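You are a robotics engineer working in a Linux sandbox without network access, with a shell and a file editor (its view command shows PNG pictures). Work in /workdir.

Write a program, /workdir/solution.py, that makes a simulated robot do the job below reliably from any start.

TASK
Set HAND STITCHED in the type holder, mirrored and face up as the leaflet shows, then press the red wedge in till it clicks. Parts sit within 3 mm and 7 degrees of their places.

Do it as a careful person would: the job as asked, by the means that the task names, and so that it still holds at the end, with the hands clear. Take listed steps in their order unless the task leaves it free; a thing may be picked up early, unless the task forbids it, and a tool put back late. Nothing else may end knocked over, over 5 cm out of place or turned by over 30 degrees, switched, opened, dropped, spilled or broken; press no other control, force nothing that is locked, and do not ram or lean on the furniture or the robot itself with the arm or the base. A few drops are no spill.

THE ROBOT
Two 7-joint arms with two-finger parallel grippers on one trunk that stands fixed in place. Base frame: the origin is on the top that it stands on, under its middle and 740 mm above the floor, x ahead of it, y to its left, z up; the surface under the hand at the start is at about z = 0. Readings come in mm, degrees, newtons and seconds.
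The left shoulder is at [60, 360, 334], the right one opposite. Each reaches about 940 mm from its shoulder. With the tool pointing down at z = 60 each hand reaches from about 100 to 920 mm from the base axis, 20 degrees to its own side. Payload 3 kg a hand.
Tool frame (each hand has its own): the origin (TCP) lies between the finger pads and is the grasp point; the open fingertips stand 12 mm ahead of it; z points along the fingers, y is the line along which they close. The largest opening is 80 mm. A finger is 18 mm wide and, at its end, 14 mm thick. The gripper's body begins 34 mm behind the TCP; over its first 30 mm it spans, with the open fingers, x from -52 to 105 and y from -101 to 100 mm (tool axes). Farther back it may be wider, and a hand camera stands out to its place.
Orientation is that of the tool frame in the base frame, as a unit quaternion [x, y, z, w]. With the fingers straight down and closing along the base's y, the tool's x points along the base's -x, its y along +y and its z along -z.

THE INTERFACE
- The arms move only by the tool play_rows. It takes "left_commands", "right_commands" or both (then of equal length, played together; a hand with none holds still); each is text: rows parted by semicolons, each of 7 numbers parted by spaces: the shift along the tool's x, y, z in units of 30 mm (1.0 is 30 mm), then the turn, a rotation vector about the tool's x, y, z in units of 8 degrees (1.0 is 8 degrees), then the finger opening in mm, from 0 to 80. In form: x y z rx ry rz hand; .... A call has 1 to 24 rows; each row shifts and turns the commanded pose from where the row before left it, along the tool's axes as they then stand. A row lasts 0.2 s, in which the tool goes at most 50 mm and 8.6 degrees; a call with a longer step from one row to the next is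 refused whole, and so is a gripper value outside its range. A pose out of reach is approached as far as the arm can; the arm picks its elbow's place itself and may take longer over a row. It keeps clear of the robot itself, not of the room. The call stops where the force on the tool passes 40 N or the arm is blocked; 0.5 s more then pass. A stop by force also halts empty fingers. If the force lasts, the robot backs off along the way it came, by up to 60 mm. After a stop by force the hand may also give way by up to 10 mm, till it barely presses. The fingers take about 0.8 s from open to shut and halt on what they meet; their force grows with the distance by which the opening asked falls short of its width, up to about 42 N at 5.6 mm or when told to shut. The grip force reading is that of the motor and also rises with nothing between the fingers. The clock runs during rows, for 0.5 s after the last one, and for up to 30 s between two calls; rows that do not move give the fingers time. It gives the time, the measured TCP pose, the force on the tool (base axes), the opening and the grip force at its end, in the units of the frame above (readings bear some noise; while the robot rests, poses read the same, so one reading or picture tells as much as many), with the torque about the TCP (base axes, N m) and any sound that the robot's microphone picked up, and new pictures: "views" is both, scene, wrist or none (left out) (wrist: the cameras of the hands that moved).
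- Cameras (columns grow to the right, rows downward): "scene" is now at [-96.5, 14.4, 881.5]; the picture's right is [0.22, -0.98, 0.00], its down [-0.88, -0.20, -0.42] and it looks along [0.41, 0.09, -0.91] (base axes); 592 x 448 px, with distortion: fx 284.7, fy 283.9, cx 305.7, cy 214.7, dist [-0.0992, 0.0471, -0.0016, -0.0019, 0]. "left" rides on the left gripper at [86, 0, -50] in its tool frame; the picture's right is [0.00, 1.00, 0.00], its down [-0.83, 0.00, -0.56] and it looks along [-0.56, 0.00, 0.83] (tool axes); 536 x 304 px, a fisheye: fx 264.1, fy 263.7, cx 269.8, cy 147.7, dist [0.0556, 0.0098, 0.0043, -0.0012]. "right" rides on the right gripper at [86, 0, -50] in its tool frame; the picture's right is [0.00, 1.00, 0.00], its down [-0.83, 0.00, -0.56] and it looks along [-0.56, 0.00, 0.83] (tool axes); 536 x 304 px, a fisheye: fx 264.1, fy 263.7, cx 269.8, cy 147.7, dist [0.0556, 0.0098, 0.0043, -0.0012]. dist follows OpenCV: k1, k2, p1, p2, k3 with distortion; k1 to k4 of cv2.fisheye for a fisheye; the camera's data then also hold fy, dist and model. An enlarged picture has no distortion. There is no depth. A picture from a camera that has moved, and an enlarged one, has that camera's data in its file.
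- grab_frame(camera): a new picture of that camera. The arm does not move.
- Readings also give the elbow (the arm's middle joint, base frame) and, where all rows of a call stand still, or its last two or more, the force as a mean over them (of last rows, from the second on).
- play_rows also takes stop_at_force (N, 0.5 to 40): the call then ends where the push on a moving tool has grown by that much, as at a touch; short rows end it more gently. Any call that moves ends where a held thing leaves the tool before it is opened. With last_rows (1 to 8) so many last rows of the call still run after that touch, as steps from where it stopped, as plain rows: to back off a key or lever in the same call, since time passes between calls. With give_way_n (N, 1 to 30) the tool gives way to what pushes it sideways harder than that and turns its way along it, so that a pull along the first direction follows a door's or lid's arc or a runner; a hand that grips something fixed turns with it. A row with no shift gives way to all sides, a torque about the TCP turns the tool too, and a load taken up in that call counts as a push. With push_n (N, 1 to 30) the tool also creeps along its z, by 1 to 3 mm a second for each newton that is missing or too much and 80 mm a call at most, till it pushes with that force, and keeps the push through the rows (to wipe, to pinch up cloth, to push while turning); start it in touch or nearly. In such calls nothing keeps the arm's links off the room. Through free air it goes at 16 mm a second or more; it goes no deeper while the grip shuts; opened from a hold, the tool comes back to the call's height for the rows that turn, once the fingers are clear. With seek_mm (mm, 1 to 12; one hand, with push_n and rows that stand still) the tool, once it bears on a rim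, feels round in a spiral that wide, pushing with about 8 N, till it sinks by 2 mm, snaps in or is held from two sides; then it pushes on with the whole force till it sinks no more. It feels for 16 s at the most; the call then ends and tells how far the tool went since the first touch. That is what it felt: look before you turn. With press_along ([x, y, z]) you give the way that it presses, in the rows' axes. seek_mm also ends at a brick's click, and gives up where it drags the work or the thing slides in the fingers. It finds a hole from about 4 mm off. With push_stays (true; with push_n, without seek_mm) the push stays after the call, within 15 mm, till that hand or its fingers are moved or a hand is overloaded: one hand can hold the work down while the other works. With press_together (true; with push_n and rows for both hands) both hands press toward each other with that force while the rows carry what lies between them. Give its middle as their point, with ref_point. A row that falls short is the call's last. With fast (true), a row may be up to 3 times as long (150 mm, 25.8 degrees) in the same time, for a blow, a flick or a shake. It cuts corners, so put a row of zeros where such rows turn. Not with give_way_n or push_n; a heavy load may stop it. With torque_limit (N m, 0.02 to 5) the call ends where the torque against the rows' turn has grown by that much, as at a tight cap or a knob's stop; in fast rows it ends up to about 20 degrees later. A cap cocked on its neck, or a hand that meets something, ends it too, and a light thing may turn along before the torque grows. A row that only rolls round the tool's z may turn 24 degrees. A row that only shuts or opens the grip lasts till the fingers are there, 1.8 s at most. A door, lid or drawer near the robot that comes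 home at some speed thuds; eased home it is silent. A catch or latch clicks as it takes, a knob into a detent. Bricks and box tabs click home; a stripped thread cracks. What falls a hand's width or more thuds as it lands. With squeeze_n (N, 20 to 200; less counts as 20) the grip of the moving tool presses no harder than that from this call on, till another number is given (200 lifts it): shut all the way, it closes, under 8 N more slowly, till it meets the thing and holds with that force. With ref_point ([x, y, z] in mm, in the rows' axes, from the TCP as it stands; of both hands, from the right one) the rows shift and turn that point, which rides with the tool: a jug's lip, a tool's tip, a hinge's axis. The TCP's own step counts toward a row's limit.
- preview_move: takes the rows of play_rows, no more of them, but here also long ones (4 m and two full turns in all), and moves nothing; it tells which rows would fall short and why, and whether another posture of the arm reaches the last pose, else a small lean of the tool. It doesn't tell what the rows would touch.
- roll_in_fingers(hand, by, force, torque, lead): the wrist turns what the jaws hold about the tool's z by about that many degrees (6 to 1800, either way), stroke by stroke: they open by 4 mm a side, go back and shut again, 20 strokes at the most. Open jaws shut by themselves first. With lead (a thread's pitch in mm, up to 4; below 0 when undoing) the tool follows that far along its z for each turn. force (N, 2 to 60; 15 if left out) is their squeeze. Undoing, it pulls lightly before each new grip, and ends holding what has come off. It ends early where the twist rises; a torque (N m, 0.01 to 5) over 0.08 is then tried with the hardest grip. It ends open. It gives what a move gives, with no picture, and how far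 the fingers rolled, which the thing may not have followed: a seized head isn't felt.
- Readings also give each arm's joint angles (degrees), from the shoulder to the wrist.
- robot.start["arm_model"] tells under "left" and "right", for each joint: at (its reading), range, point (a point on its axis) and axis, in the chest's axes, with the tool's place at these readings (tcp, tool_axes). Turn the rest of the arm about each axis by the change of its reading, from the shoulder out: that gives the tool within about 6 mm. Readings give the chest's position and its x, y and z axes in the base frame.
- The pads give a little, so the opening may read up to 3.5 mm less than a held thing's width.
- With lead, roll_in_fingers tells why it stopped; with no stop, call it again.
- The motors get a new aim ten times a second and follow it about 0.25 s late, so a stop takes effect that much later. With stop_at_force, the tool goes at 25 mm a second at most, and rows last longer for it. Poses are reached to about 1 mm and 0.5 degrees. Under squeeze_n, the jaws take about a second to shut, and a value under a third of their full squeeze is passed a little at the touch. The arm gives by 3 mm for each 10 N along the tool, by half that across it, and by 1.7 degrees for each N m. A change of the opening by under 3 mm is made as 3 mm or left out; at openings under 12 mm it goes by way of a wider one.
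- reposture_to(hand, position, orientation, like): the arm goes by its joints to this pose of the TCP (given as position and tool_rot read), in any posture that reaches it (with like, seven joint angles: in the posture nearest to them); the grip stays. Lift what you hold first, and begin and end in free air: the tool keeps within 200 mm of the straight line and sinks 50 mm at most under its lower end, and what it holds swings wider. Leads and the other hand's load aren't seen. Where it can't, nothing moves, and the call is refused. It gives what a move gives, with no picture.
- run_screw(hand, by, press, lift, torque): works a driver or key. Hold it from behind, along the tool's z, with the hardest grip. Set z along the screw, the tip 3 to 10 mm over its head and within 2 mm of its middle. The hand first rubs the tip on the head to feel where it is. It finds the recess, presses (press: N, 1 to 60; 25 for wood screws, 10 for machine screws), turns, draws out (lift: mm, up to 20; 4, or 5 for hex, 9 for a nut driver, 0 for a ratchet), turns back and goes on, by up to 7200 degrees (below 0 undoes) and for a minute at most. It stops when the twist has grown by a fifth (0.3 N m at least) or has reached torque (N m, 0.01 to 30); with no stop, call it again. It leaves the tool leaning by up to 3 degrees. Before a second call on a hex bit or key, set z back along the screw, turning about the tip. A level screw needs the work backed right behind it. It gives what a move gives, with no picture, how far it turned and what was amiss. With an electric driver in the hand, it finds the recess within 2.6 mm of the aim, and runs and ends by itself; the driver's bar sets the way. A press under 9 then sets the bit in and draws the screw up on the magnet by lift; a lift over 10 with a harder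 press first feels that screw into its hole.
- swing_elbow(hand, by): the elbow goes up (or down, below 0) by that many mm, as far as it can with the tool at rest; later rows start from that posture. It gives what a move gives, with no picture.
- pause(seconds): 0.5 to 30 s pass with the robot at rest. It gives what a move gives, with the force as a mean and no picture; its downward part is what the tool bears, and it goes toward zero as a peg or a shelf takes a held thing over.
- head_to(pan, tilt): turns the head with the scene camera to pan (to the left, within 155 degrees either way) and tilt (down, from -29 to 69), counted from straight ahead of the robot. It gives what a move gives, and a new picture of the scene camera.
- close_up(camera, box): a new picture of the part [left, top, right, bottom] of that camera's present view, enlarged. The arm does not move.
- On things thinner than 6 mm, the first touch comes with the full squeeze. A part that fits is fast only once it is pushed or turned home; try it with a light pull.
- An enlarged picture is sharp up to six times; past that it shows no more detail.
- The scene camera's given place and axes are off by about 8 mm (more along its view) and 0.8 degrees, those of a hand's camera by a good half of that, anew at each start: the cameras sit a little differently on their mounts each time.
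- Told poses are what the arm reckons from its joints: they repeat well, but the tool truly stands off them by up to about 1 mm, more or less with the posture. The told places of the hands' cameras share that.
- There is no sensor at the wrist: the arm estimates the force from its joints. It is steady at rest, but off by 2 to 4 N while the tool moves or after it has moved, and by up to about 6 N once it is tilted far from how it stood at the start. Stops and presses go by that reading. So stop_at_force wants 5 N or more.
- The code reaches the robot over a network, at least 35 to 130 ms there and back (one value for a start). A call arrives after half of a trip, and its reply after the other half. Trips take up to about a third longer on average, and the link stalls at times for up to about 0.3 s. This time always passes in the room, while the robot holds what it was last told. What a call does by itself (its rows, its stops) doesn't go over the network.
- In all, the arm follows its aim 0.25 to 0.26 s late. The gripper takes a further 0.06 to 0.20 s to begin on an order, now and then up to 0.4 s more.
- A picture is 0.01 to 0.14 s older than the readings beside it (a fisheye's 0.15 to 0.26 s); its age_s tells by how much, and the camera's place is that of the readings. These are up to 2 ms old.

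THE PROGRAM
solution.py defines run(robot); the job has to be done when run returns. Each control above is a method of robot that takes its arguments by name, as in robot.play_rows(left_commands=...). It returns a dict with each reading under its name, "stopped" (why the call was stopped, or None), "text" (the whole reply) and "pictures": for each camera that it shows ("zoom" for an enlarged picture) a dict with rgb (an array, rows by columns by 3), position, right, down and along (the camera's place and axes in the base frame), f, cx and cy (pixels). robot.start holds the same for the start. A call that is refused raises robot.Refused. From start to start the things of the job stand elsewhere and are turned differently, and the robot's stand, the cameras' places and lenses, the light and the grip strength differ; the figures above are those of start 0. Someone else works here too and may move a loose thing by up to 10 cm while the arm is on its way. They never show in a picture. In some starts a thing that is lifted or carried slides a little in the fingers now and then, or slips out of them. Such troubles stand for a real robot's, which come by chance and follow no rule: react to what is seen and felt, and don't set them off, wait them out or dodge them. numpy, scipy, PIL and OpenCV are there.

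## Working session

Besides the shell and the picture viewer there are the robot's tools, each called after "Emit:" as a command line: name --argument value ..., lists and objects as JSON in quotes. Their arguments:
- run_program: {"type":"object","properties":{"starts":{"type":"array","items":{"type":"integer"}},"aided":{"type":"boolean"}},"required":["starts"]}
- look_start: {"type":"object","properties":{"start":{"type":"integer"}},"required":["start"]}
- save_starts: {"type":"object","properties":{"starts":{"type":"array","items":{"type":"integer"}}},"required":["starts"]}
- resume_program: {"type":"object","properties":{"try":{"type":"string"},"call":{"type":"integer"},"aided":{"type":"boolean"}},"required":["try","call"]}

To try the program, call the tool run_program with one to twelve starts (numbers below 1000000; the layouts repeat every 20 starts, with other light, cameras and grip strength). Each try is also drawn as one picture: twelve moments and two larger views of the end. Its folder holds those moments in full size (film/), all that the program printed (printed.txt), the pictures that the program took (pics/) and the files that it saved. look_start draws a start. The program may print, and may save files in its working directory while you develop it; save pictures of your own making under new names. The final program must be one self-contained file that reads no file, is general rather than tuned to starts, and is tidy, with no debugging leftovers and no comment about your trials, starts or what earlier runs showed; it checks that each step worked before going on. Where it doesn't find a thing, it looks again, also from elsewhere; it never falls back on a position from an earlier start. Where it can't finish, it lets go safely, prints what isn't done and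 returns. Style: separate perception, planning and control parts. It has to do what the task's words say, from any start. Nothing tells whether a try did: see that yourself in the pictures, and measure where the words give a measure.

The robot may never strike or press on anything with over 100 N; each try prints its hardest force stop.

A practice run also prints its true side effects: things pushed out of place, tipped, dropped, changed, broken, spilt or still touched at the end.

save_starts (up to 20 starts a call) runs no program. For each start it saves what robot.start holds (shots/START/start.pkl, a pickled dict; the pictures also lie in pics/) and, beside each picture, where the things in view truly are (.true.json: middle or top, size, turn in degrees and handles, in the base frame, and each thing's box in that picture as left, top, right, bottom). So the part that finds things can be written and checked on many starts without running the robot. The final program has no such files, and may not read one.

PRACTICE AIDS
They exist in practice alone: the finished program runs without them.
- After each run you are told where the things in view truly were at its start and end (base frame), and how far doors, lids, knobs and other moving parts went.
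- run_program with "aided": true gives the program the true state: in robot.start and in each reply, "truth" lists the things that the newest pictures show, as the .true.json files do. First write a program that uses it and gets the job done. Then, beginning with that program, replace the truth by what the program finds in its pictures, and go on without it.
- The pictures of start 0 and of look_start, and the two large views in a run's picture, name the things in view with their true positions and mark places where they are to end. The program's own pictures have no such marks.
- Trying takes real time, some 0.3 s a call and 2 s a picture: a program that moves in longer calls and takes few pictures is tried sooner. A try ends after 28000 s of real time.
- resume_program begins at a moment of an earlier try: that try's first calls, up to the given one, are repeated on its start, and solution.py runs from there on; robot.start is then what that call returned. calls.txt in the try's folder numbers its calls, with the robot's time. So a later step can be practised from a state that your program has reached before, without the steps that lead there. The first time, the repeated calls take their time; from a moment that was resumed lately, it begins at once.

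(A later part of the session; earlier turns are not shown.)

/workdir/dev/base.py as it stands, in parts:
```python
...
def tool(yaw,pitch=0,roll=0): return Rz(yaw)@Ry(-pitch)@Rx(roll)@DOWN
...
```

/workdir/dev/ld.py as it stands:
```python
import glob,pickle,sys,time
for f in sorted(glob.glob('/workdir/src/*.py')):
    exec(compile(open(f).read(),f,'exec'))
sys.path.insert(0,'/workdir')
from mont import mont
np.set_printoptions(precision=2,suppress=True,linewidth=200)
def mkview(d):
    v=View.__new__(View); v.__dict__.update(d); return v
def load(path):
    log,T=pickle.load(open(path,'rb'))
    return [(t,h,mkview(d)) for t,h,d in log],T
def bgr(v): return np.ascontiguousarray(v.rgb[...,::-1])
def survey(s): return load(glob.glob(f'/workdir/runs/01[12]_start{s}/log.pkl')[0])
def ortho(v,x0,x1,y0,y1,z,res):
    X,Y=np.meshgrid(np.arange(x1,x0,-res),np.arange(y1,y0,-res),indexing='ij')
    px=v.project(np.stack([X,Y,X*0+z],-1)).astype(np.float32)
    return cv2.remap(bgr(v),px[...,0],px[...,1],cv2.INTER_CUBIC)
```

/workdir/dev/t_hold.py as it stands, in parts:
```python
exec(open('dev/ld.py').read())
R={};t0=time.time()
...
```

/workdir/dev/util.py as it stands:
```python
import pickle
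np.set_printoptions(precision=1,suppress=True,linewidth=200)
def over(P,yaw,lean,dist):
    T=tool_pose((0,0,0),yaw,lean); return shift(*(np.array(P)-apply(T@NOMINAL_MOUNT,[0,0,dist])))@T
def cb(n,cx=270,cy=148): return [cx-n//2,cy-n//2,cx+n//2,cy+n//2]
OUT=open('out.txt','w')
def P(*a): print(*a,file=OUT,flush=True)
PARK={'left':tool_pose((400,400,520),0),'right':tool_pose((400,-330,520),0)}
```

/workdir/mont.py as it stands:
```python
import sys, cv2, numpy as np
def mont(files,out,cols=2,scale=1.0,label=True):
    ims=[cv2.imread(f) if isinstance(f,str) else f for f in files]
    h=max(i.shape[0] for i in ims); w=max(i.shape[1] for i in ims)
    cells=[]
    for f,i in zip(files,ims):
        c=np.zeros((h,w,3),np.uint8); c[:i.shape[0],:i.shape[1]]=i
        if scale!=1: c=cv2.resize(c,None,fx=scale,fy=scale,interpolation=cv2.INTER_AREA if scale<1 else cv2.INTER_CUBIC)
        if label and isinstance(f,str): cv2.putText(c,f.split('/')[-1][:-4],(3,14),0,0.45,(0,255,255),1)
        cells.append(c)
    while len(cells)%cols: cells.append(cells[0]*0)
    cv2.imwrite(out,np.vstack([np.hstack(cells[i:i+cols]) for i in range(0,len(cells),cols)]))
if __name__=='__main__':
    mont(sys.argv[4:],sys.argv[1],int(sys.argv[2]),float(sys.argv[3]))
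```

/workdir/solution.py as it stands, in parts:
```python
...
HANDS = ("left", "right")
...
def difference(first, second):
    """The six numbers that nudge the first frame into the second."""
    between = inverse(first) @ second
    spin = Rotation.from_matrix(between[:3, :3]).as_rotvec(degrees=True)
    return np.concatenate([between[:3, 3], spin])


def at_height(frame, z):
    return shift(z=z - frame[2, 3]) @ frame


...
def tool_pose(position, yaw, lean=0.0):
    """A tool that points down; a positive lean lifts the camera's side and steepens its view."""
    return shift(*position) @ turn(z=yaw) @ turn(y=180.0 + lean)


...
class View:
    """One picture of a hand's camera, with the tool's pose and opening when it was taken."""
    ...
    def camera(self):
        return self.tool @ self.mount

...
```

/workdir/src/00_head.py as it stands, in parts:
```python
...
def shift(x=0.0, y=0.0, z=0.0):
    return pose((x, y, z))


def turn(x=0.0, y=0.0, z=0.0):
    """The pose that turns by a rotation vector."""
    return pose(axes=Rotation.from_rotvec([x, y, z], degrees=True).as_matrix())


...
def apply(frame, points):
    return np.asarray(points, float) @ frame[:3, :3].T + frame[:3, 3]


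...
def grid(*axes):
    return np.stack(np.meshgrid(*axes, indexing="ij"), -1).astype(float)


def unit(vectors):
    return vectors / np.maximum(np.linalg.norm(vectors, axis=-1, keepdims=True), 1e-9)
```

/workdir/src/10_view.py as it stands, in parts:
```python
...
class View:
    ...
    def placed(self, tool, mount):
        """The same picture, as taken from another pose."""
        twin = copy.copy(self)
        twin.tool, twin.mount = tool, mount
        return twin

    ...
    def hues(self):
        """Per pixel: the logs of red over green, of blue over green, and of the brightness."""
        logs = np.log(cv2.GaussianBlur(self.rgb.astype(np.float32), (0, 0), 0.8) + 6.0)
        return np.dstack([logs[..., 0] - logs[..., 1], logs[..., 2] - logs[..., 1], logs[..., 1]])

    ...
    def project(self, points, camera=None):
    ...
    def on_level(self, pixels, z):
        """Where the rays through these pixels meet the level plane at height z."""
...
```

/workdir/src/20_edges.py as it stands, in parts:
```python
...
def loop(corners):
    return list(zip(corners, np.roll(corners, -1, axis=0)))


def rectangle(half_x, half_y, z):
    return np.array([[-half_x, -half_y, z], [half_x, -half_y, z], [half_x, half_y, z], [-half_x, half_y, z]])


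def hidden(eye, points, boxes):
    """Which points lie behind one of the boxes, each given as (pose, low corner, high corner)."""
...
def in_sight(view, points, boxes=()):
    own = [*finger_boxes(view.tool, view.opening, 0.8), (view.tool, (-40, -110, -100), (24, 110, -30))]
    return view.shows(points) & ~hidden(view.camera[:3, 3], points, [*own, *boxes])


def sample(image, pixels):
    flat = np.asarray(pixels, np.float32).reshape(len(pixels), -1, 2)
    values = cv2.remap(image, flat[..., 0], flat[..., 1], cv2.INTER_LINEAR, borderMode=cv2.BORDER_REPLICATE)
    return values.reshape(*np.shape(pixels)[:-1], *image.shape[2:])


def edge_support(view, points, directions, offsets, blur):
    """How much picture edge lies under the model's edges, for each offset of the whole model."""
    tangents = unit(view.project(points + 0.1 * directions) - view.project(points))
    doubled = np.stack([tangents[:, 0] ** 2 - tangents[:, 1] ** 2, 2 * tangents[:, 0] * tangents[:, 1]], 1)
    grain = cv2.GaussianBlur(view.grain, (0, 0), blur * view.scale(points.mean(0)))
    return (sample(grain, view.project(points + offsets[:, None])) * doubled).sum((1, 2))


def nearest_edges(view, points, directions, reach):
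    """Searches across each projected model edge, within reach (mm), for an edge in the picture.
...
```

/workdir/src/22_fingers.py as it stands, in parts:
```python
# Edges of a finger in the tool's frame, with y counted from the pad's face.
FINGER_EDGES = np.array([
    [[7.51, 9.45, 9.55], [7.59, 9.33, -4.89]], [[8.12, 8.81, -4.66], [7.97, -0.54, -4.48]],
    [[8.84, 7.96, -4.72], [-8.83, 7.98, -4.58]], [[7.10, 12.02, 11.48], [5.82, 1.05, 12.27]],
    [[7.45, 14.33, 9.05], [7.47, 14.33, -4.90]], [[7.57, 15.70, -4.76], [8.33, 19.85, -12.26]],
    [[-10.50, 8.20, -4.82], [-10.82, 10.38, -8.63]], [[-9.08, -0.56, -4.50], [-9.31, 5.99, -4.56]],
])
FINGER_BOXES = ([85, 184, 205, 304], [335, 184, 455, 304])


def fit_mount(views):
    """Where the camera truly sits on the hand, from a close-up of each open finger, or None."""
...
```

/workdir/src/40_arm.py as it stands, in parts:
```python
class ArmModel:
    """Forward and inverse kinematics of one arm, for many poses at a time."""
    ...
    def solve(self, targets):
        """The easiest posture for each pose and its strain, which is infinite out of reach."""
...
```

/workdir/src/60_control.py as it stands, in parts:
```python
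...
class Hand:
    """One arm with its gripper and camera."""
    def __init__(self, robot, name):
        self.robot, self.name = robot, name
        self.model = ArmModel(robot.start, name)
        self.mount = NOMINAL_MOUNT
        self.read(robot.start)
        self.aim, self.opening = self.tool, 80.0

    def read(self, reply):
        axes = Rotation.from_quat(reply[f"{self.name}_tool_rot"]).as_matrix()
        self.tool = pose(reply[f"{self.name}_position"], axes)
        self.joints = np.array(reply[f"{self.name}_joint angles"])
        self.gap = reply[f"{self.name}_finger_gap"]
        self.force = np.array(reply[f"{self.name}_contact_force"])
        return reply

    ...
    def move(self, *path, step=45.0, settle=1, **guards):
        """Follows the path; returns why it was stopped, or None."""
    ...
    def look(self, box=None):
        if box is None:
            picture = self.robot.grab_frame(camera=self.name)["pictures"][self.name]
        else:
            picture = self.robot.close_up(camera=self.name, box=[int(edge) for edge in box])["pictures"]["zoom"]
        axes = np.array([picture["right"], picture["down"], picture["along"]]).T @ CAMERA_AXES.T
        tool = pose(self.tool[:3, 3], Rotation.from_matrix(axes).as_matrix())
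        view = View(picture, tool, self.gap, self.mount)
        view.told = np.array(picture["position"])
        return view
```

```bash
cd /workdir && python3 - <<'E'
exec(open('dev/ld.py').read())
F=np.round(apply(turn(y=-.42),FINGER_EDGES),2)
rows=[', '.join('[[%.2f, %.2f, %.2f], [%.2f, %.2f, %.2f]]'%tuple(e.ravel()) for e in F[i:i+2]) for i in range(0,8,2)]
s=open('src/22_fingers.py').read()
a=s.index('FINGER_EDGES = np.array([\n'); b=s.index('])\nFINGER_BOXES')
s=s[:a]+'FINGER_EDGES = np.array([\n'+''.join('    '+r+',\n' for r in rows)+s[b:]
open('src/22_fingers.py','w').write(s)
E
sed -i '/print(round(float(best/d' src/24_holder.py
cat >> dev/ld.py <<'E'
def calibrated(s):
    import os
    f=f'/tmp/cal{s}.pkl'; L,T=survey(s)
    if not os.path.exists(f): pickle.dump({hh:fit_mount([v for tg,h,v in L if tg=='f80' and h==hh]) for hh in HANDS},open(f,'wb'))
    M=pickle.load(open(f,'rb'))
    for tg,h,v in L: v.mount=M[h]
    return L,T
E
cat > /tmp/a.py <<'E'
exec(open('dev/ld.py').read())
ims=[]
for s in (20,23,25,27,31,34,35,38):
    L,T=calibrated(s)
    for hh in HANDS:
        v=[v for tg,h,v in L if tg=='f24' and h==hh][0]
        f=[v for tg,h,v in L if tg=='f80' and h==hh][0]
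        w=np.median(sample(f.hues,f.project(apply(f.tool,grid([7.5],[-51,-52,-53],np.arange(-3,8)).reshape(-1,3)))),0)
        k=np.median(sample(f.hues,f.project(apply(f.tool,grid([7.5],[-44,-46],np.arange(-3,8)).reshape(-1,3)))),0)
        H=v.hues[:170]-w
        print(s,hh,'white',w,'pad',k-w,'bg',np.median(H,(0,1)),'p1 v',np.percentile(H[...,1],1))
        ims.append(np.vstack([bgr(v)[:170],np.hstack([cv2.cvtColor(np.clip(c,0,255).astype(np.uint8),cv2.COLOR_GRAY2BGR) for c in (255+(H[...,1])*170,)]),cv2.cvtColor(np.clip(H[...,0]*400,0,255).astype(np.uint8),cv2.COLOR_GRAY2BGR)]))
mont(ims[:12],'m0.png',4,.75)
E
python3 /tmp/a.py
```

```text
20 left white [ 0.04 -0.06  5.25] pad [ 0.03 -0.03 -1.09] bg [ 0.19 -0.24 -0.47] p1 v -0.6096575
20 right white [ 0.01 -0.05  5.16] pad [ 0.02 -0.02 -1.17] bg [ 0.2  -0.24 -0.56] p1 v -0.7055551
23 left white [-0.05  0.01  5.2 ] pad [ 0.03 -0.01 -1.14] bg [ 0.19 -0.21 -0.17] p1 v -0.60656923
23 right white [-0.04  0.02  5.36] pad [ 0.02 -0.01 -1.2 ] bg [ 0.21 -0.25 -0.78] p1 v -0.7741944
25 left white [ 0.02 -0.06  5.26] pad [ 0.04 -0.03 -1.04] bg [ 0.19 -0.24 -0.21] p1 v -0.7219499
25 right white [-0.02 -0.03  5.26] pad [ 0.03 -0.03 -1.2 ] bg [ 0.22 -0.28 -0.85] p1 v -0.7833436
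27 left white [ 0.04 -0.06  5.3 ] pad [ 0.03 -0.02 -1.08] bg [ 0.21 -0.28 -0.44] p1 v -0.8181592
27 right white [-0.   -0.04  5.49] pad [ 0.02 -0.02 -1.1 ] bg [ 0.23 -0.29 -0.91] p1 v -0.8351658
31 left white [ 0.01 -0.04  5.08] pad [ 0.04 -0.02 -1.08] bg [ 0.2  -0.25 -0.39] p1 v -0.5650235
31 right white [ 0.03 -0.06  5.35] pad [ 0.03 -0.02 -1.11] bg [ 0.22 -0.28 -0.81] p1 v -0.8972068
34 left white [ 0.05 -0.08  5.11] pad [ 0.04 -0.03 -1.1 ] bg [ 0.18 -0.21  0.05] p1 v -0.72363275
34 right white [ 0.05 -0.06  5.16] pad [ 0.04 -0.03 -1.09] bg [ 0.2  -0.26 -0.23] p1 v -0.7395362
35 left white [ 0.05 -0.05  5.18] pad [ 0.04 -0.03 -1.06] bg [ 0.2  -0.23 -0.88] p1 v -0.7824896
35 right white [-0.01 -0.04  5.35] pad [ 0.03 -0.02 -1.11] bg [ 0.22 -0.26 -0.89] p1 v -0.7886663
38 left white [-0.   -0.02  5.4 ] pad [ 0.03 -0.02 -1.13] bg [ 0.17 -0.2  -0.23] p1 v -0.44635183
38 right white [-0.03 -0.02  5.37] pad [ 0.02 -0.02 -1.12] bg [ 0.2  -0.23 -0.59] p1 v -0.68521744
```

View /workdir/m0.png

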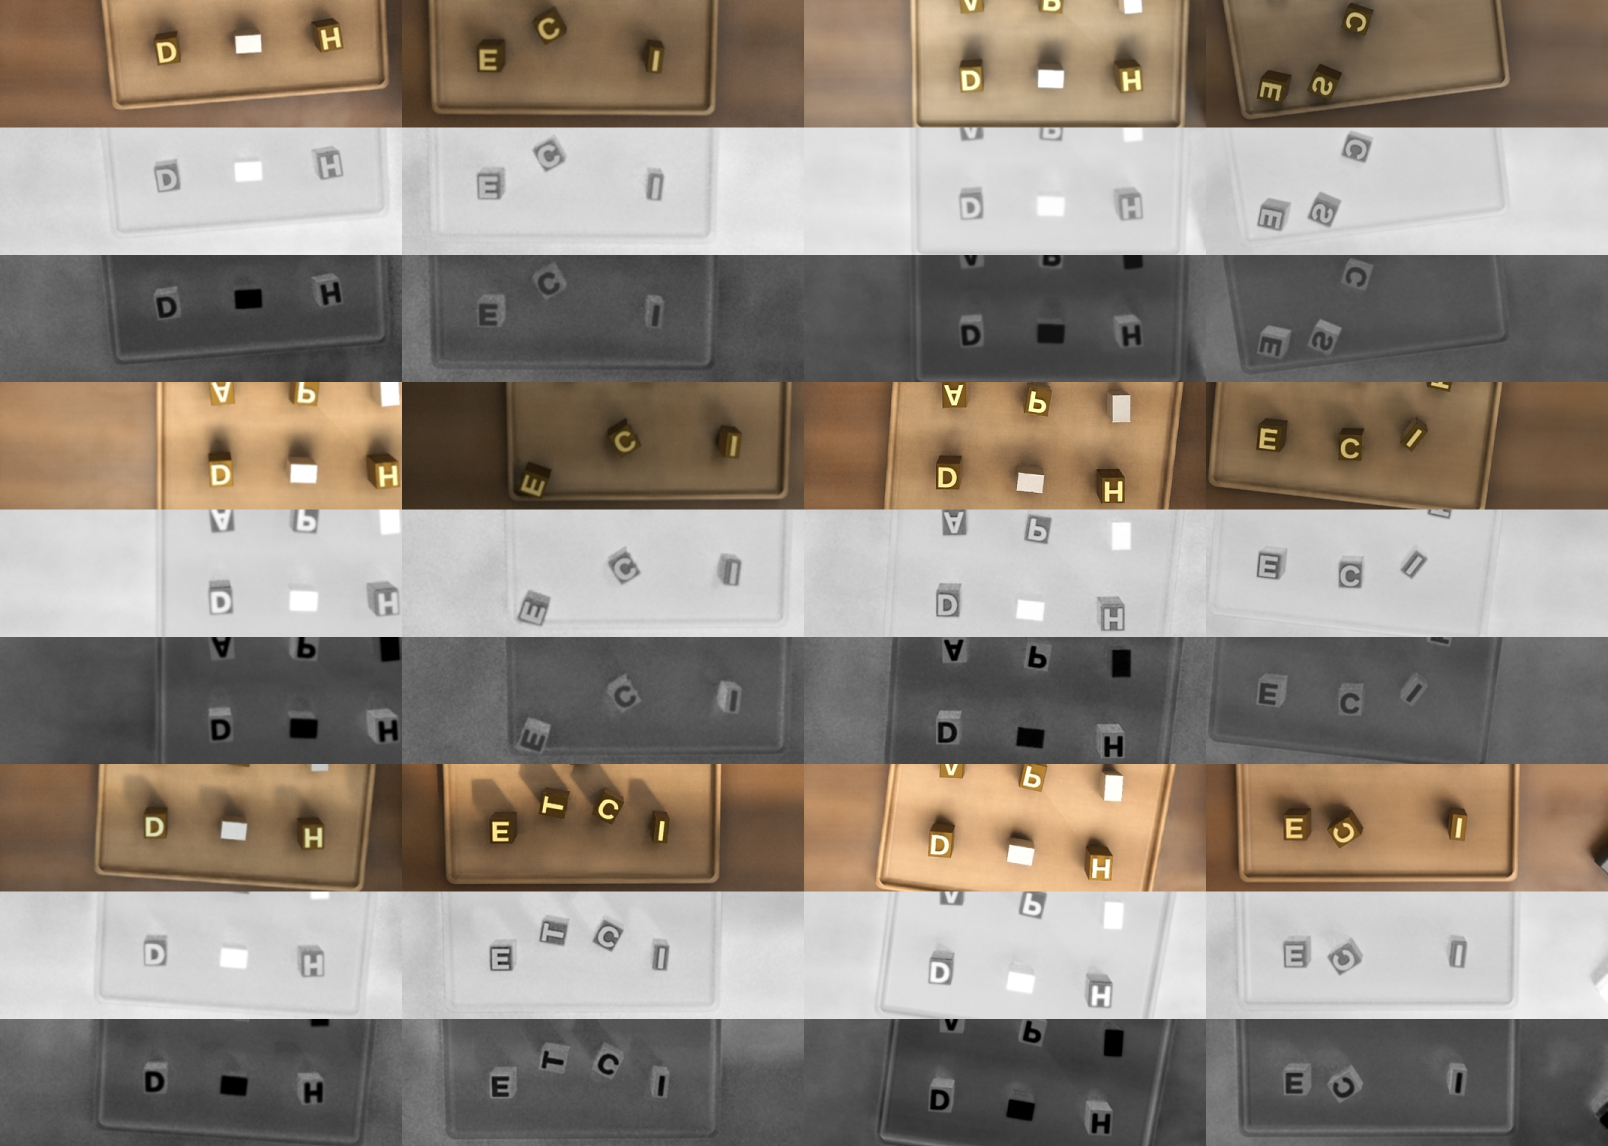

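```bash
cd /workdir
python3 - <<'E'
s=open('/workdir/src/60_control.py').read()
s=s.replace('''        view = View(picture, tool, self.gap, self.mount)
        view.told = np.array(picture["position"])
        return view
''','''        return View(picture, tool, self.gap, self.mount)

    def look_at(self, view_point, width):
        """A close-up of about that width round a point."""
        middle = self.lens.placed(self.tool, self.mount)
        side = min(width * middle.focal[0] / np.linalg.norm(view_point - middle.camera[:3, 3]), middle.size[1])
        centre = np.clip(middle.project(view_point), side / 2, middle.size - side / 2)
        return self.look([*(centre - side / 2), *(centre + side / 2)])
''').replace("        self.aim, self.opening = self.tool, 80.0\n","        self.aim, self.opening = self.tool, 80.0\n        self.lens = View(robot.start[\"pictures\"][name], self.tool, self.opening)\n")
open('/workdir/src/60_control.py','w').write(s)
E
cat > dev/e8.py <<'E'
def run(robot):
    H={h:Hand(robot,h) for h in HANDS}; log=[]; T={}
    def rec(tag,h,v):
        log.append((tag,h,{k:x for k,x in v.__dict__.items() if k not in('tones','grain','hues')})); return v
    for h in HANDS: H[h].move(at_height(H[h].tool,400),PARK[h])
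    for h,s in (('left',1),('right',-1)):
        a=H[h]; a.move(over((300,55+s*240,0),0,28,400),settle=2)
        a.mount=fit_mount([a.look(b) for b in FINGER_BOXES]); rec('wide',h,a.look())
        for t in robot.grab_frame(camera=h)['truth']: T[(t['name'],tuple(t['centre']))]=t
        a.move(PARK[h])
    C=np.array([t['centre'] for t in T.values() if t['name'].startswith(('letter','spacer'))],float)
    for h,s in (('left',-1),('right',1)):
        a=H[h]; c=C[(C[:,1]-55)*s>0]; c=(c.min(0)+c.max(0))/2; c[2]=25
        a.move(tool_pose((330,55,300),0)); a.move(over(c,s*40,30,260),settle=2); rec('tray',h,a.look_at(c,200))
        for dx in (-35,35):
            for dy in (-35,35): rec('top',h,a.look_at(c+[dx,dy,0],90))
        a.opening=28
        for dx,dy,yaw in ((-50,0,80),(0,-50,70),(0,0,20),(50,0,90),(-50,-50,90)):
            p=c+[dx,dy*s,0]; g=tool_pose((p[0],p[1],75),s*yaw); a.move(g,settle=2); P(h,difference(g,a.tool)); rec('hover',h,a.look_at(p,70))
        a.move(at_height(a.aim,200),tool_pose((330,55,300),0),PARK[h])
    pickle.dump((log,list(T.values())),open('log.pkl','wb'))
E
cat src/*.py dev/util.py dev/e8.py > solution.py
```

```text
(no output)
```

Emit:
run_program --starts '[40,48,52]' --aided true

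```text
start 40: the program ran to its end; ended at 57 s after 52 calls; force stops 0; side effects: none; picture: runs/013_start40/film.png
truly, at the start (base frame, mm): type holder middle [320.0, -8.0, 13.0], turned -1.0 degrees; spacer block middle [295.0, -255.0, 15.0], turned -87.0 degrees; letter d type middle [230.0, 363.0, 17.0], turned -84.0 degrees; letter e type middle [345.0, -255.0, 17.0], turned -90.0 degrees; letter h type middle [245.0, -255.0, 17.0], turned 92.0 degrees; letter c type middle [326.0, -219.0, 17.0], turned -61.0 degrees; letter t type middle [295.0, -155.0, 17.0], turned -95.0 degrees; letter i type middle [345.0, -155.0, 17.0], turned -96.0 degrees; letter t type middle [233.0, 313.0, 17.0], turned -86.0 degrees; letter s type middle [245.0, -155.0, 17.0], turned -88.0 degrees; spacer block middle [279.0, 367.0, 15.0], turned -80.0 degrees; letter d type middle [337.0, 271.0, 17.0], turned -82.0 degrees; letter n type middle [237.0, 263.0, 17.0], turned 97.0 degrees; letter a type middle [287.0, 267.0, 17.0], turned -80.0 degrees; letter h type middle [329.0, 370.0, 17.0], turned -80.0 degrees; spacer block middle [333.0, 321.0, 15.0], turned 3.0 degrees
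truly, at the end (base frame, mm): type holder middle [320.0, -8.0, 13.0], turned -1.0 degrees; spacer block middle [295.0, -255.0, 15.0], turned -87.0 degrees; letter d type middle [230.0, 363.0, 17.0], turned -84.0 degrees; letter e type middle [345.0, -255.0, 17.0], turned -90.0 degrees; letter h type middle [245.0, -255.0, 17.0], turned 92.0 degrees; letter c type middle [326.0, -219.0, 17.0], turned -61.0 degrees; letter t type middle [295.0, -155.0, 17.0], turned -95.0 degrees; letter i type middle [345.0, -155.0, 17.0], turned -96.0 degrees; letter t type middle [233.0, 313.0, 17.0], turned -86.0 degrees; letter s type middle [245.0, -155.0, 17.0], turned -88.0 degrees; spacer block middle [279.0, 367.0, 15.0], turned -80.0 degrees; letter d type middle [337.0, 271.0, 17.0], turned -82.0 degrees; letter n type middle [237.0, 263.0, 17.0], turned 97.0 degrees; letter a type middle [287.0, 267.0, 17.0], turned -80.0 degrees; letter h type middle [329.0, 370.0, 17.0], turned -80.0 degrees; spacer block middle [333.0, 321.0, 15.0], turned 3.0 degrees

start 48: the program ran to its end; ended at 60 s after 52 calls; force stops 0; side effects: none; picture: runs/013_start48/film.png
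truly, at the start (base frame, mm): type holder middle [297.0, -25.0, 13.0], turned 15.0 degrees; spacer block middle [295.0, -255.0, 15.0], turned -87.0 degrees; letter d type middle [240.0, 346.0, 17.0], turned -88.0 degrees; letter e type middle [345.0, -255.0, 17.0], turned -90.0 degrees; letter h type middle [245.0, -255.0, 17.0], turned 92.0 degrees; letter c type middle [366.0, -223.0, 17.0], turned -111.0 degrees; letter t type middle [295.0, -155.0, 17.0], turned -95.0 degrees; letter i type middle [345.0, -155.0, 17.0], turned -96.0 degrees; letter t type middle [240.0, 296.0, 17.0], turned -90.0 degrees; letter s type middle [245.0, -155.0, 17.0], turned -88.0 degrees; spacer block middle [290.0, 346.0, 15.0], turned -84.0 degrees; letter d type middle [340.0, 246.0, 17.0], turned -86.0 degrees; letter n type middle [240.0, 246.0, 17.0], turned 93.0 degrees; letter a type middle [290.0, 246.0, 17.0], turned -84.0 degrees; letter h type middle [340.0, 346.0, 17.0], turned -84.0 degrees; spacer block middle [340.0, 296.0, 15.0], turned -1.0 degrees
truly, at the end (base frame, mm): type holder middle [297.0, -25.0, 13.0], turned 15.0 degrees; spacer block middle [295.0, -255.0, 15.0], turned -87.0 degrees; letter d type middle [240.0, 346.0, 17.0], turned -88.0 degrees; letter e type middle [345.0, -255.0, 17.0], turned -90.0 degrees; letter h type middle [245.0, -255.0, 17.0], turned 92.0 degrees; letter c type middle [366.0, -223.0, 17.0], turned -111.0 degrees; letter t type middle [295.0, -155.0, 17.0], turned -95.0 degrees; letter i type middle [345.0, -155.0, 17.0], turned -96.0 degrees; letter t type middle [240.0, 296.0, 17.0], turned -90.0 degrees; letter s type middle [245.0, -155.0, 17.0], turned -88.0 degrees; spacer block middle [290.0, 346.0, 15.0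], turned -84.0 degrees; letter d type middle [340.0, 246.0, 17.0], turned -86.0 degrees; letter n type middle [240.0, 246.0, 17.0], turned 93.0 degrees; letter a type middle [290.0, 246.0, 17.0], turned -84.0 degrees; letter h type middle [340.0, 346.0, 17.0], turned -84.0 degrees; spacer block middle [340.0, 296.0, 15.0], turned -1.0 degrees

start 52: the program ran to its end; ended at 60 s after 52 calls; force stops 0; side effects: none; picture: runs/013_start52/film.png
truly, at the start (base frame, mm): type holder middle [321.0, -13.0, 13.0], turned -15.0 degrees; spacer block middle [325.0, -175.0, 15.0], turned -13.0 degrees; letter d type middle [247.0, 350.0, 17.0], turned -86.0 degrees; letter e type middle [331.0, -265.0, 17.0], turned 43.0 degrees; letter h type middle [299.0, -278.0, 17.0], turned -6.0 degrees; letter c type middle [363.0, -217.0, 17.0], turned 96.0 degrees; letter t type middle [278.0, -159.0, 17.0], turned 114.0 degrees; letter i type middle [358.0, -168.0, 17.0], turned 87.0 degrees; letter t type middle [249.0, 300.0, 17.0], turned -88.0 degrees; letter s type middle [263.0, -258.0, 17.0], turned -89.0 degrees; spacer block middle [297.0, 352.0, 15.0], turned -82.0 degrees; letter d type middle [351.0, 255.0, 17.0], turned -84.0 degrees; letter n type middle [251.0, 250.0, 17.0], turned 95.0 degrees; letter a type middle [301.0, 252.0, 17.0], turned -81.0 degrees; letter h type middle [347.0, 355.0, 17.0], turned -82.0 degrees; spacer block middle [349.0, 305.0, 15.0], turned 1.0 degrees
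truly, at the end (base frame, mm): type holder middle [321.0, -13.0, 13.0], turned -15.0 degrees; spacer block middle [325.0, -175.0, 15.0], turned -13.0 degrees; letter d type middle [247.0, 350.0, 17.0], turned -86.0 degrees; letter e type middle [331.0, -265.0, 17.0], turned 43.0 degrees; letter h type middle [299.0, -278.0, 17.0], turned -6.0 degrees; letter c type middle [363.0, -217.0, 17.0], turned 96.0 degrees; letter t type middle [278.0, -159.0, 17.0], turned 114.0 degrees; letter i type middle [358.0, -168.0, 17.0], turned 87.0 degrees; letter t type middle [249.0, 300.0, 17.0], turned -88.0 degrees; letter s type middle [263.0, -258.0, 17.0], turned -89.0 degrees; spacer block middle [297.0, 352.0, 15.0], turned -82.0 degrees; letter d type middle [351.0, 255.0, 17.0], turned -84.0 degrees; letter n type middle [251.0, 250.0, 17.0], turned 95.0 degrees; letter a type middle [301.0, 252.0, 17.0], turned -81.0 degrees; letter h type middle [347.0, 355.0, 17.0], turned -82.0 degrees; spacer block middle [349.0, 305.0, 15.0], turned 1.0 degrees
```

```bash
cd /workdir; cat runs/013_start48/out.txt; cat > /tmp/a.py <<'E'
exec(open('dev/ld.py').read())
L,T=load('runs/013_start48/log.pkl')
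ims=[bgr(v) for t,h,v in L if t=='hover']+[bgr(v) for t,h,v in L if t=='top'][:2]
mont(ims,'m0.png',4,.7)
E
python3 /tmp/a.py
```

```text
left [ 0.2  0.  -0.4 -0.1  0.1 -0.1]
left [ 0.2  0.2  0.4  0.2 -0.1 -0.2]
left [ 0.2 -0.1  0.3  0.   0.1  0. ]
left [-0.4 -0.5  0.  -0.2  0.   0.2]
left [ 0.5  0.2 -0.1 -0.2  0.   0.2]
right [  3.2 -13.9 -21.2   0.4   3.6   7.7]
right [  6.3  -6.8 -17.4   0.7   2.    5.7]
right [ -3.9  -8.  -10.5   1.6   0.9   3.6]
right [ 6.1 -4.5 -6.7 -0.2  1.5  2.6]
right [ 1.3 -1.9 -5.9  0.   1.   2.1]
```

View /workdir/m0.png

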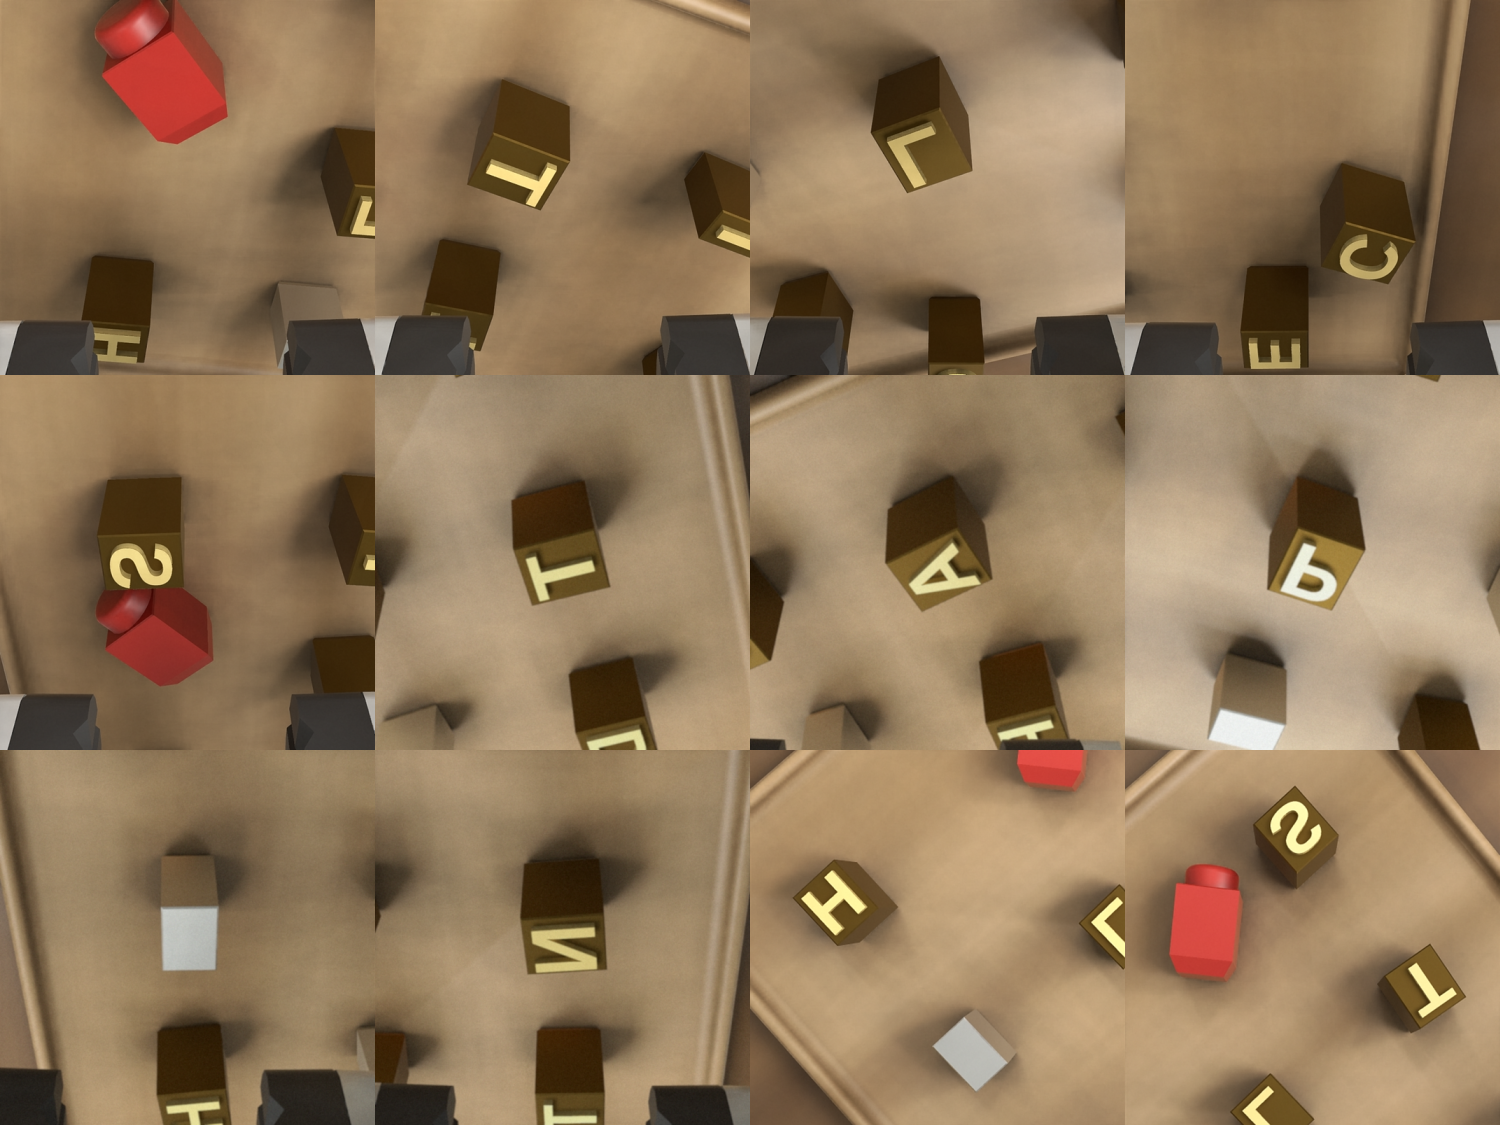

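```bash
cd /workdir && sed -n 30,42p runs/013_start48/calls.txt | cut -c1-250; cat runs/013_start40/out.txt runs/013_start52/out.txt | grep right; cat > /tmp/a.py <<'E'
exec(open('dev/ld.py').read())
exec(open('dev/util.py').read().replace("OUT=open('out.txt','w')",""))
L,T=load('runs/013_start48/log.pkl')
C=np.array([t['centre'] for t in T if t['name'].startswith(('letter','spacer'))],float)
c=C[(C[:,1]-55)>0]; c=(c.min(0)+c.max(0))/2; c[2]=25
v=[v for t,h,v in L if t=='tray' and h=='right'][0]
g=over(c,40,30,260); print(g[:3,3],difference(g,v.tool))
st=pickle.load(open('shots/8/start.pkl','rb')); print(ArmModel(st,'right').solve([g,v.tool]))
E
python3 /tmp/a.py
```

```text
30 30.8 s play_rows
31 30.8 s close_up
32 36.4 s play_rows
33 37.3 s play_rows
34 40.1 s play_rows
35 42.4 s play_rows
36 42.5 s close_up
37 42.5 s close_up
38 42.6 s close_up
39 42.7 s close_up
40 42.7 s close_up
41 44.8 s play_rows
42 44.9 s close_up
right [  6.4 -25.6 -42.    0.    6.8  14.2]
right [ 11.6 -12.6 -32.8   0.9   4.5  10.2]
right [ -7.4 -15.3 -20.    2.7   1.6   7.1]
right [ 12.7  -8.7 -13.2  -0.2   2.2   4.8]
right [  3.   -3.8 -11.4  -0.2   1.5   3.3]
right [  9.   -8.6 -10.8   0.9   0.3   4.4]
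right [ 9.1 -5.1 -7.8  0.9  0.2  3.1]
right [-0.9 -7.  -4.8  0.2 -0.4  2.2]
right [ 6.2 -2.2 -3.6  0.5  0.2  1.8]
right [ 3.1 -1.1 -3.   0.   0.2  1.1]
[313.3 315.6 198. ] [ 10.3 -12.1   1.7  -1.   -1.6   2.1]
(array([[ 61.5,  64.8,  10.9,  35. ,   3.9, 106.8,  29. ],
       [ 60.2,  65.6,  14.1,  33. ,   1.4, 106.9,  31.4]]), array([inf, 4.4]))
```

```bash
cd /workdir; cat > dev/t_dims.py <<'E'
exec(open('dev/ld.py').read())
def boxedges(w,d,h):
    top,bot=rectangle(w/2,d/2,h),rectangle(w/2,d/2,0)
    S=np.array(loop(top)+loop(bot)+list(zip(top,bot))); t=np.linspace(.12,.88,8)[:,None,None]
    return (S[:,0]*(1-t)+S[:,1]*t).reshape(-1,3),np.tile(unit(S[:,1]-S[:,0]),(8,1))
G={};DD={};OFF=[]
for s in (40,48,52):
    L,T=load(f'runs/013_start{s}/log.pkl')
    for t in T:
        if not t['name'].startswith(('letter','spacer')): continue
        k=t['name'][7] if t['name'][0]=='l' else '_'
        F0=shift(*t['centre'][:2],5)@turn(z=t['yaw']); w,d,h=t['size']; h-=1*(k!='_')
        for tg,hh,v in L:
            if tg not in('top','hover'): continue
            p,dd=boxedges(w,d,h)
            if not in_sight(v,apply(F0,p)).all(): continue
            m=~hidden(v.camera[:3,3],apply(F0,p),[(F0,(-w/2+.05,-d/2+.05,.05),(w/2-.05,d/2-.05,h-.05))])
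            offs=grid(np.arange(-3,3.1,.5),np.arange(-3,3.1,.5),[0]).reshape(-1,3)
            F=shift(*offs[edge_support(v,apply(F0,p[m]),dd[m]@F0[:3,:3].T,offs,.3).argmax()])@F0
            x=np.array([0,0,0,w,d,h])
            for reach in (1,.7,.5):
                def P(x): return apply(F@shift(x[0],x[1])@turn(z=x[2]),boxedges(*x[3:])[0][m])
                px,n,sc,wt=nearest_edges(v,P(x),dd[m]@F[:3,:3].T,reach)
                x=least_squares(lambda x:np.r_[((v.project(P(x))-px)*n).sum(1)*wt,.1*(x[3:]-[w,d,h])],x,loss='cauchy',f_scale=.7).x
            F=F@shift(x[0],x[1])@turn(z=x[2])
            if tg=='hover':
                DD.setdefault(k if k in 'i_' else 'x',[]).append(x[3:]); OFF.append(v.tool[:3,:3].T@(F-F0)[:3,3])
            G.setdefault(k,[]).append((tg,v,F))
for k in DD: print(k,len(DD[k]),np.median(DD[k],0),np.std(DD[k],0))
print('offset in tool',np.median(OFF,0),np.std(OFF,0))
pickle.dump({k:[(tg,{a:b for a,b in v.__dict__.items() if a not in('tones','grain','hues')},F) for tg,v,F in g] for k,g in G.items()},open('/tmp/G.pkl','wb'))
ims=[]
for k in 'handstice':
    for want in ('top','hover'):
        A=[sample(v.tones,v.project(apply(F,grid(np.arange(-9,9,.1),np.arange(9,-9,-.1),[23])[:,:,0].transpose(1,0,2)))) for tg,v,F in G[k] if tg==want]
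        i=(np.mean(A,0)*170).clip(0,255).astype(np.uint8)[...,::-1].copy() if A else np.zeros((180,180,3),np.uint8); ims.append(i)
mont(ims,'m0.png',6,1.4)
E
python3 dev/t_dims.py
```

```text
x 22 [13.91 15.87 21.09] [0.31 0.11 0.45]
_ 5 [11.05 16.01 18.4 ] [0.1  0.15 0.61]
offset in tool [-0.72  0.38 -0.  ] [0.72 0.5  0.03]
```

View /workdir/m0.png

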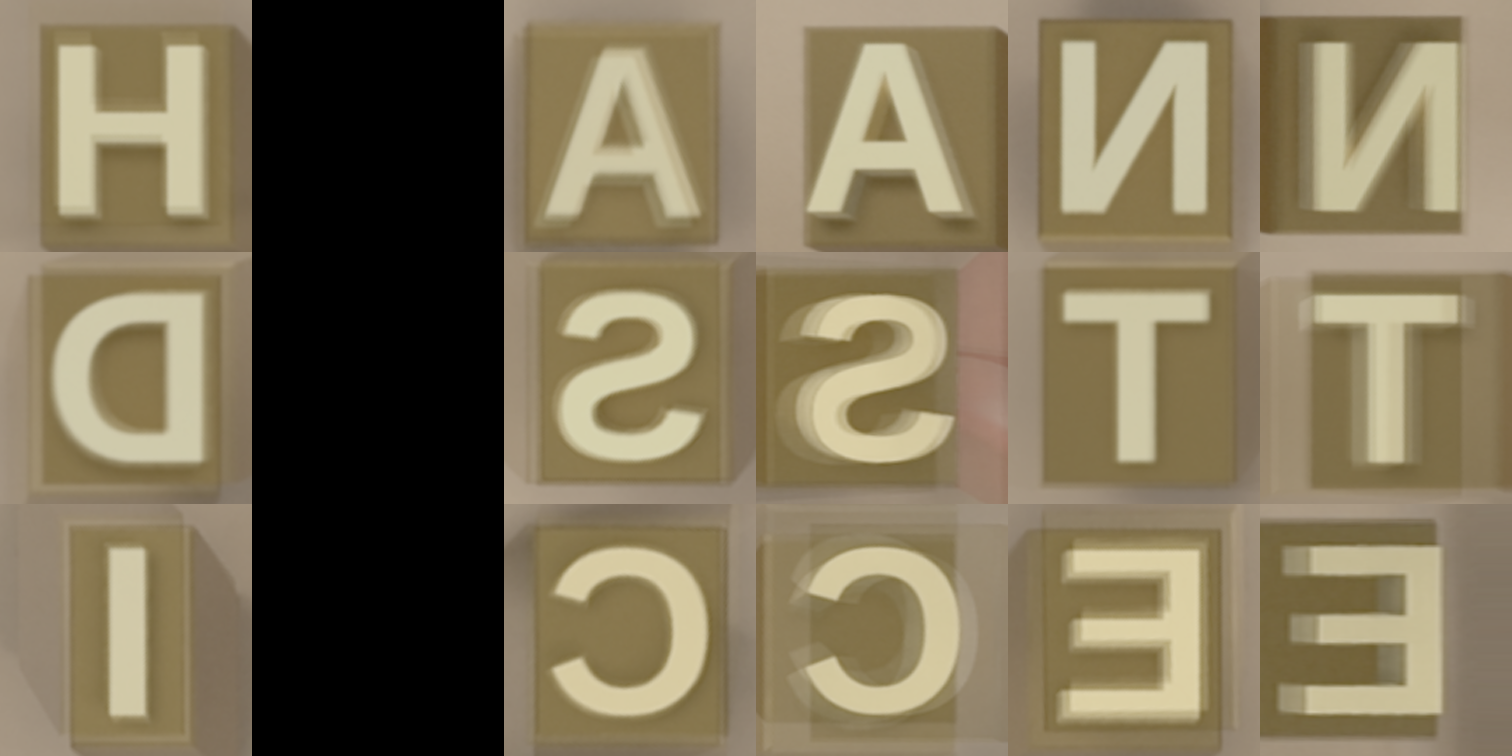

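```bash
cd /workdir && cat > /tmp/a.py <<'E'
exec(open('dev/ld.py').read())
L,T=load('runs/013_start48/log.pkl')
ims=[]
V=[v for t,h,v in L if t=='top'][1]
c=V.on_level((115,250),21); print(c)
for z in (21,13):
    i=ortho(V,c[0]-22,c[0]+22,c[1]-22,c[1]+22,z,44/528)
    for k in range(0,528,60): i[k,::6]=0; i[::6,k]=0
    ims.append(i)
ims+=[cv2.imread(f'runs/006_start0/pics/{n}_zoom.png') for n in ('010','013','016','025')]
mont(ims,'m0.png',3,1)
E
python3 /tmp/a.py
```

```text
[ 248.49 -187.07   21.  ]
```

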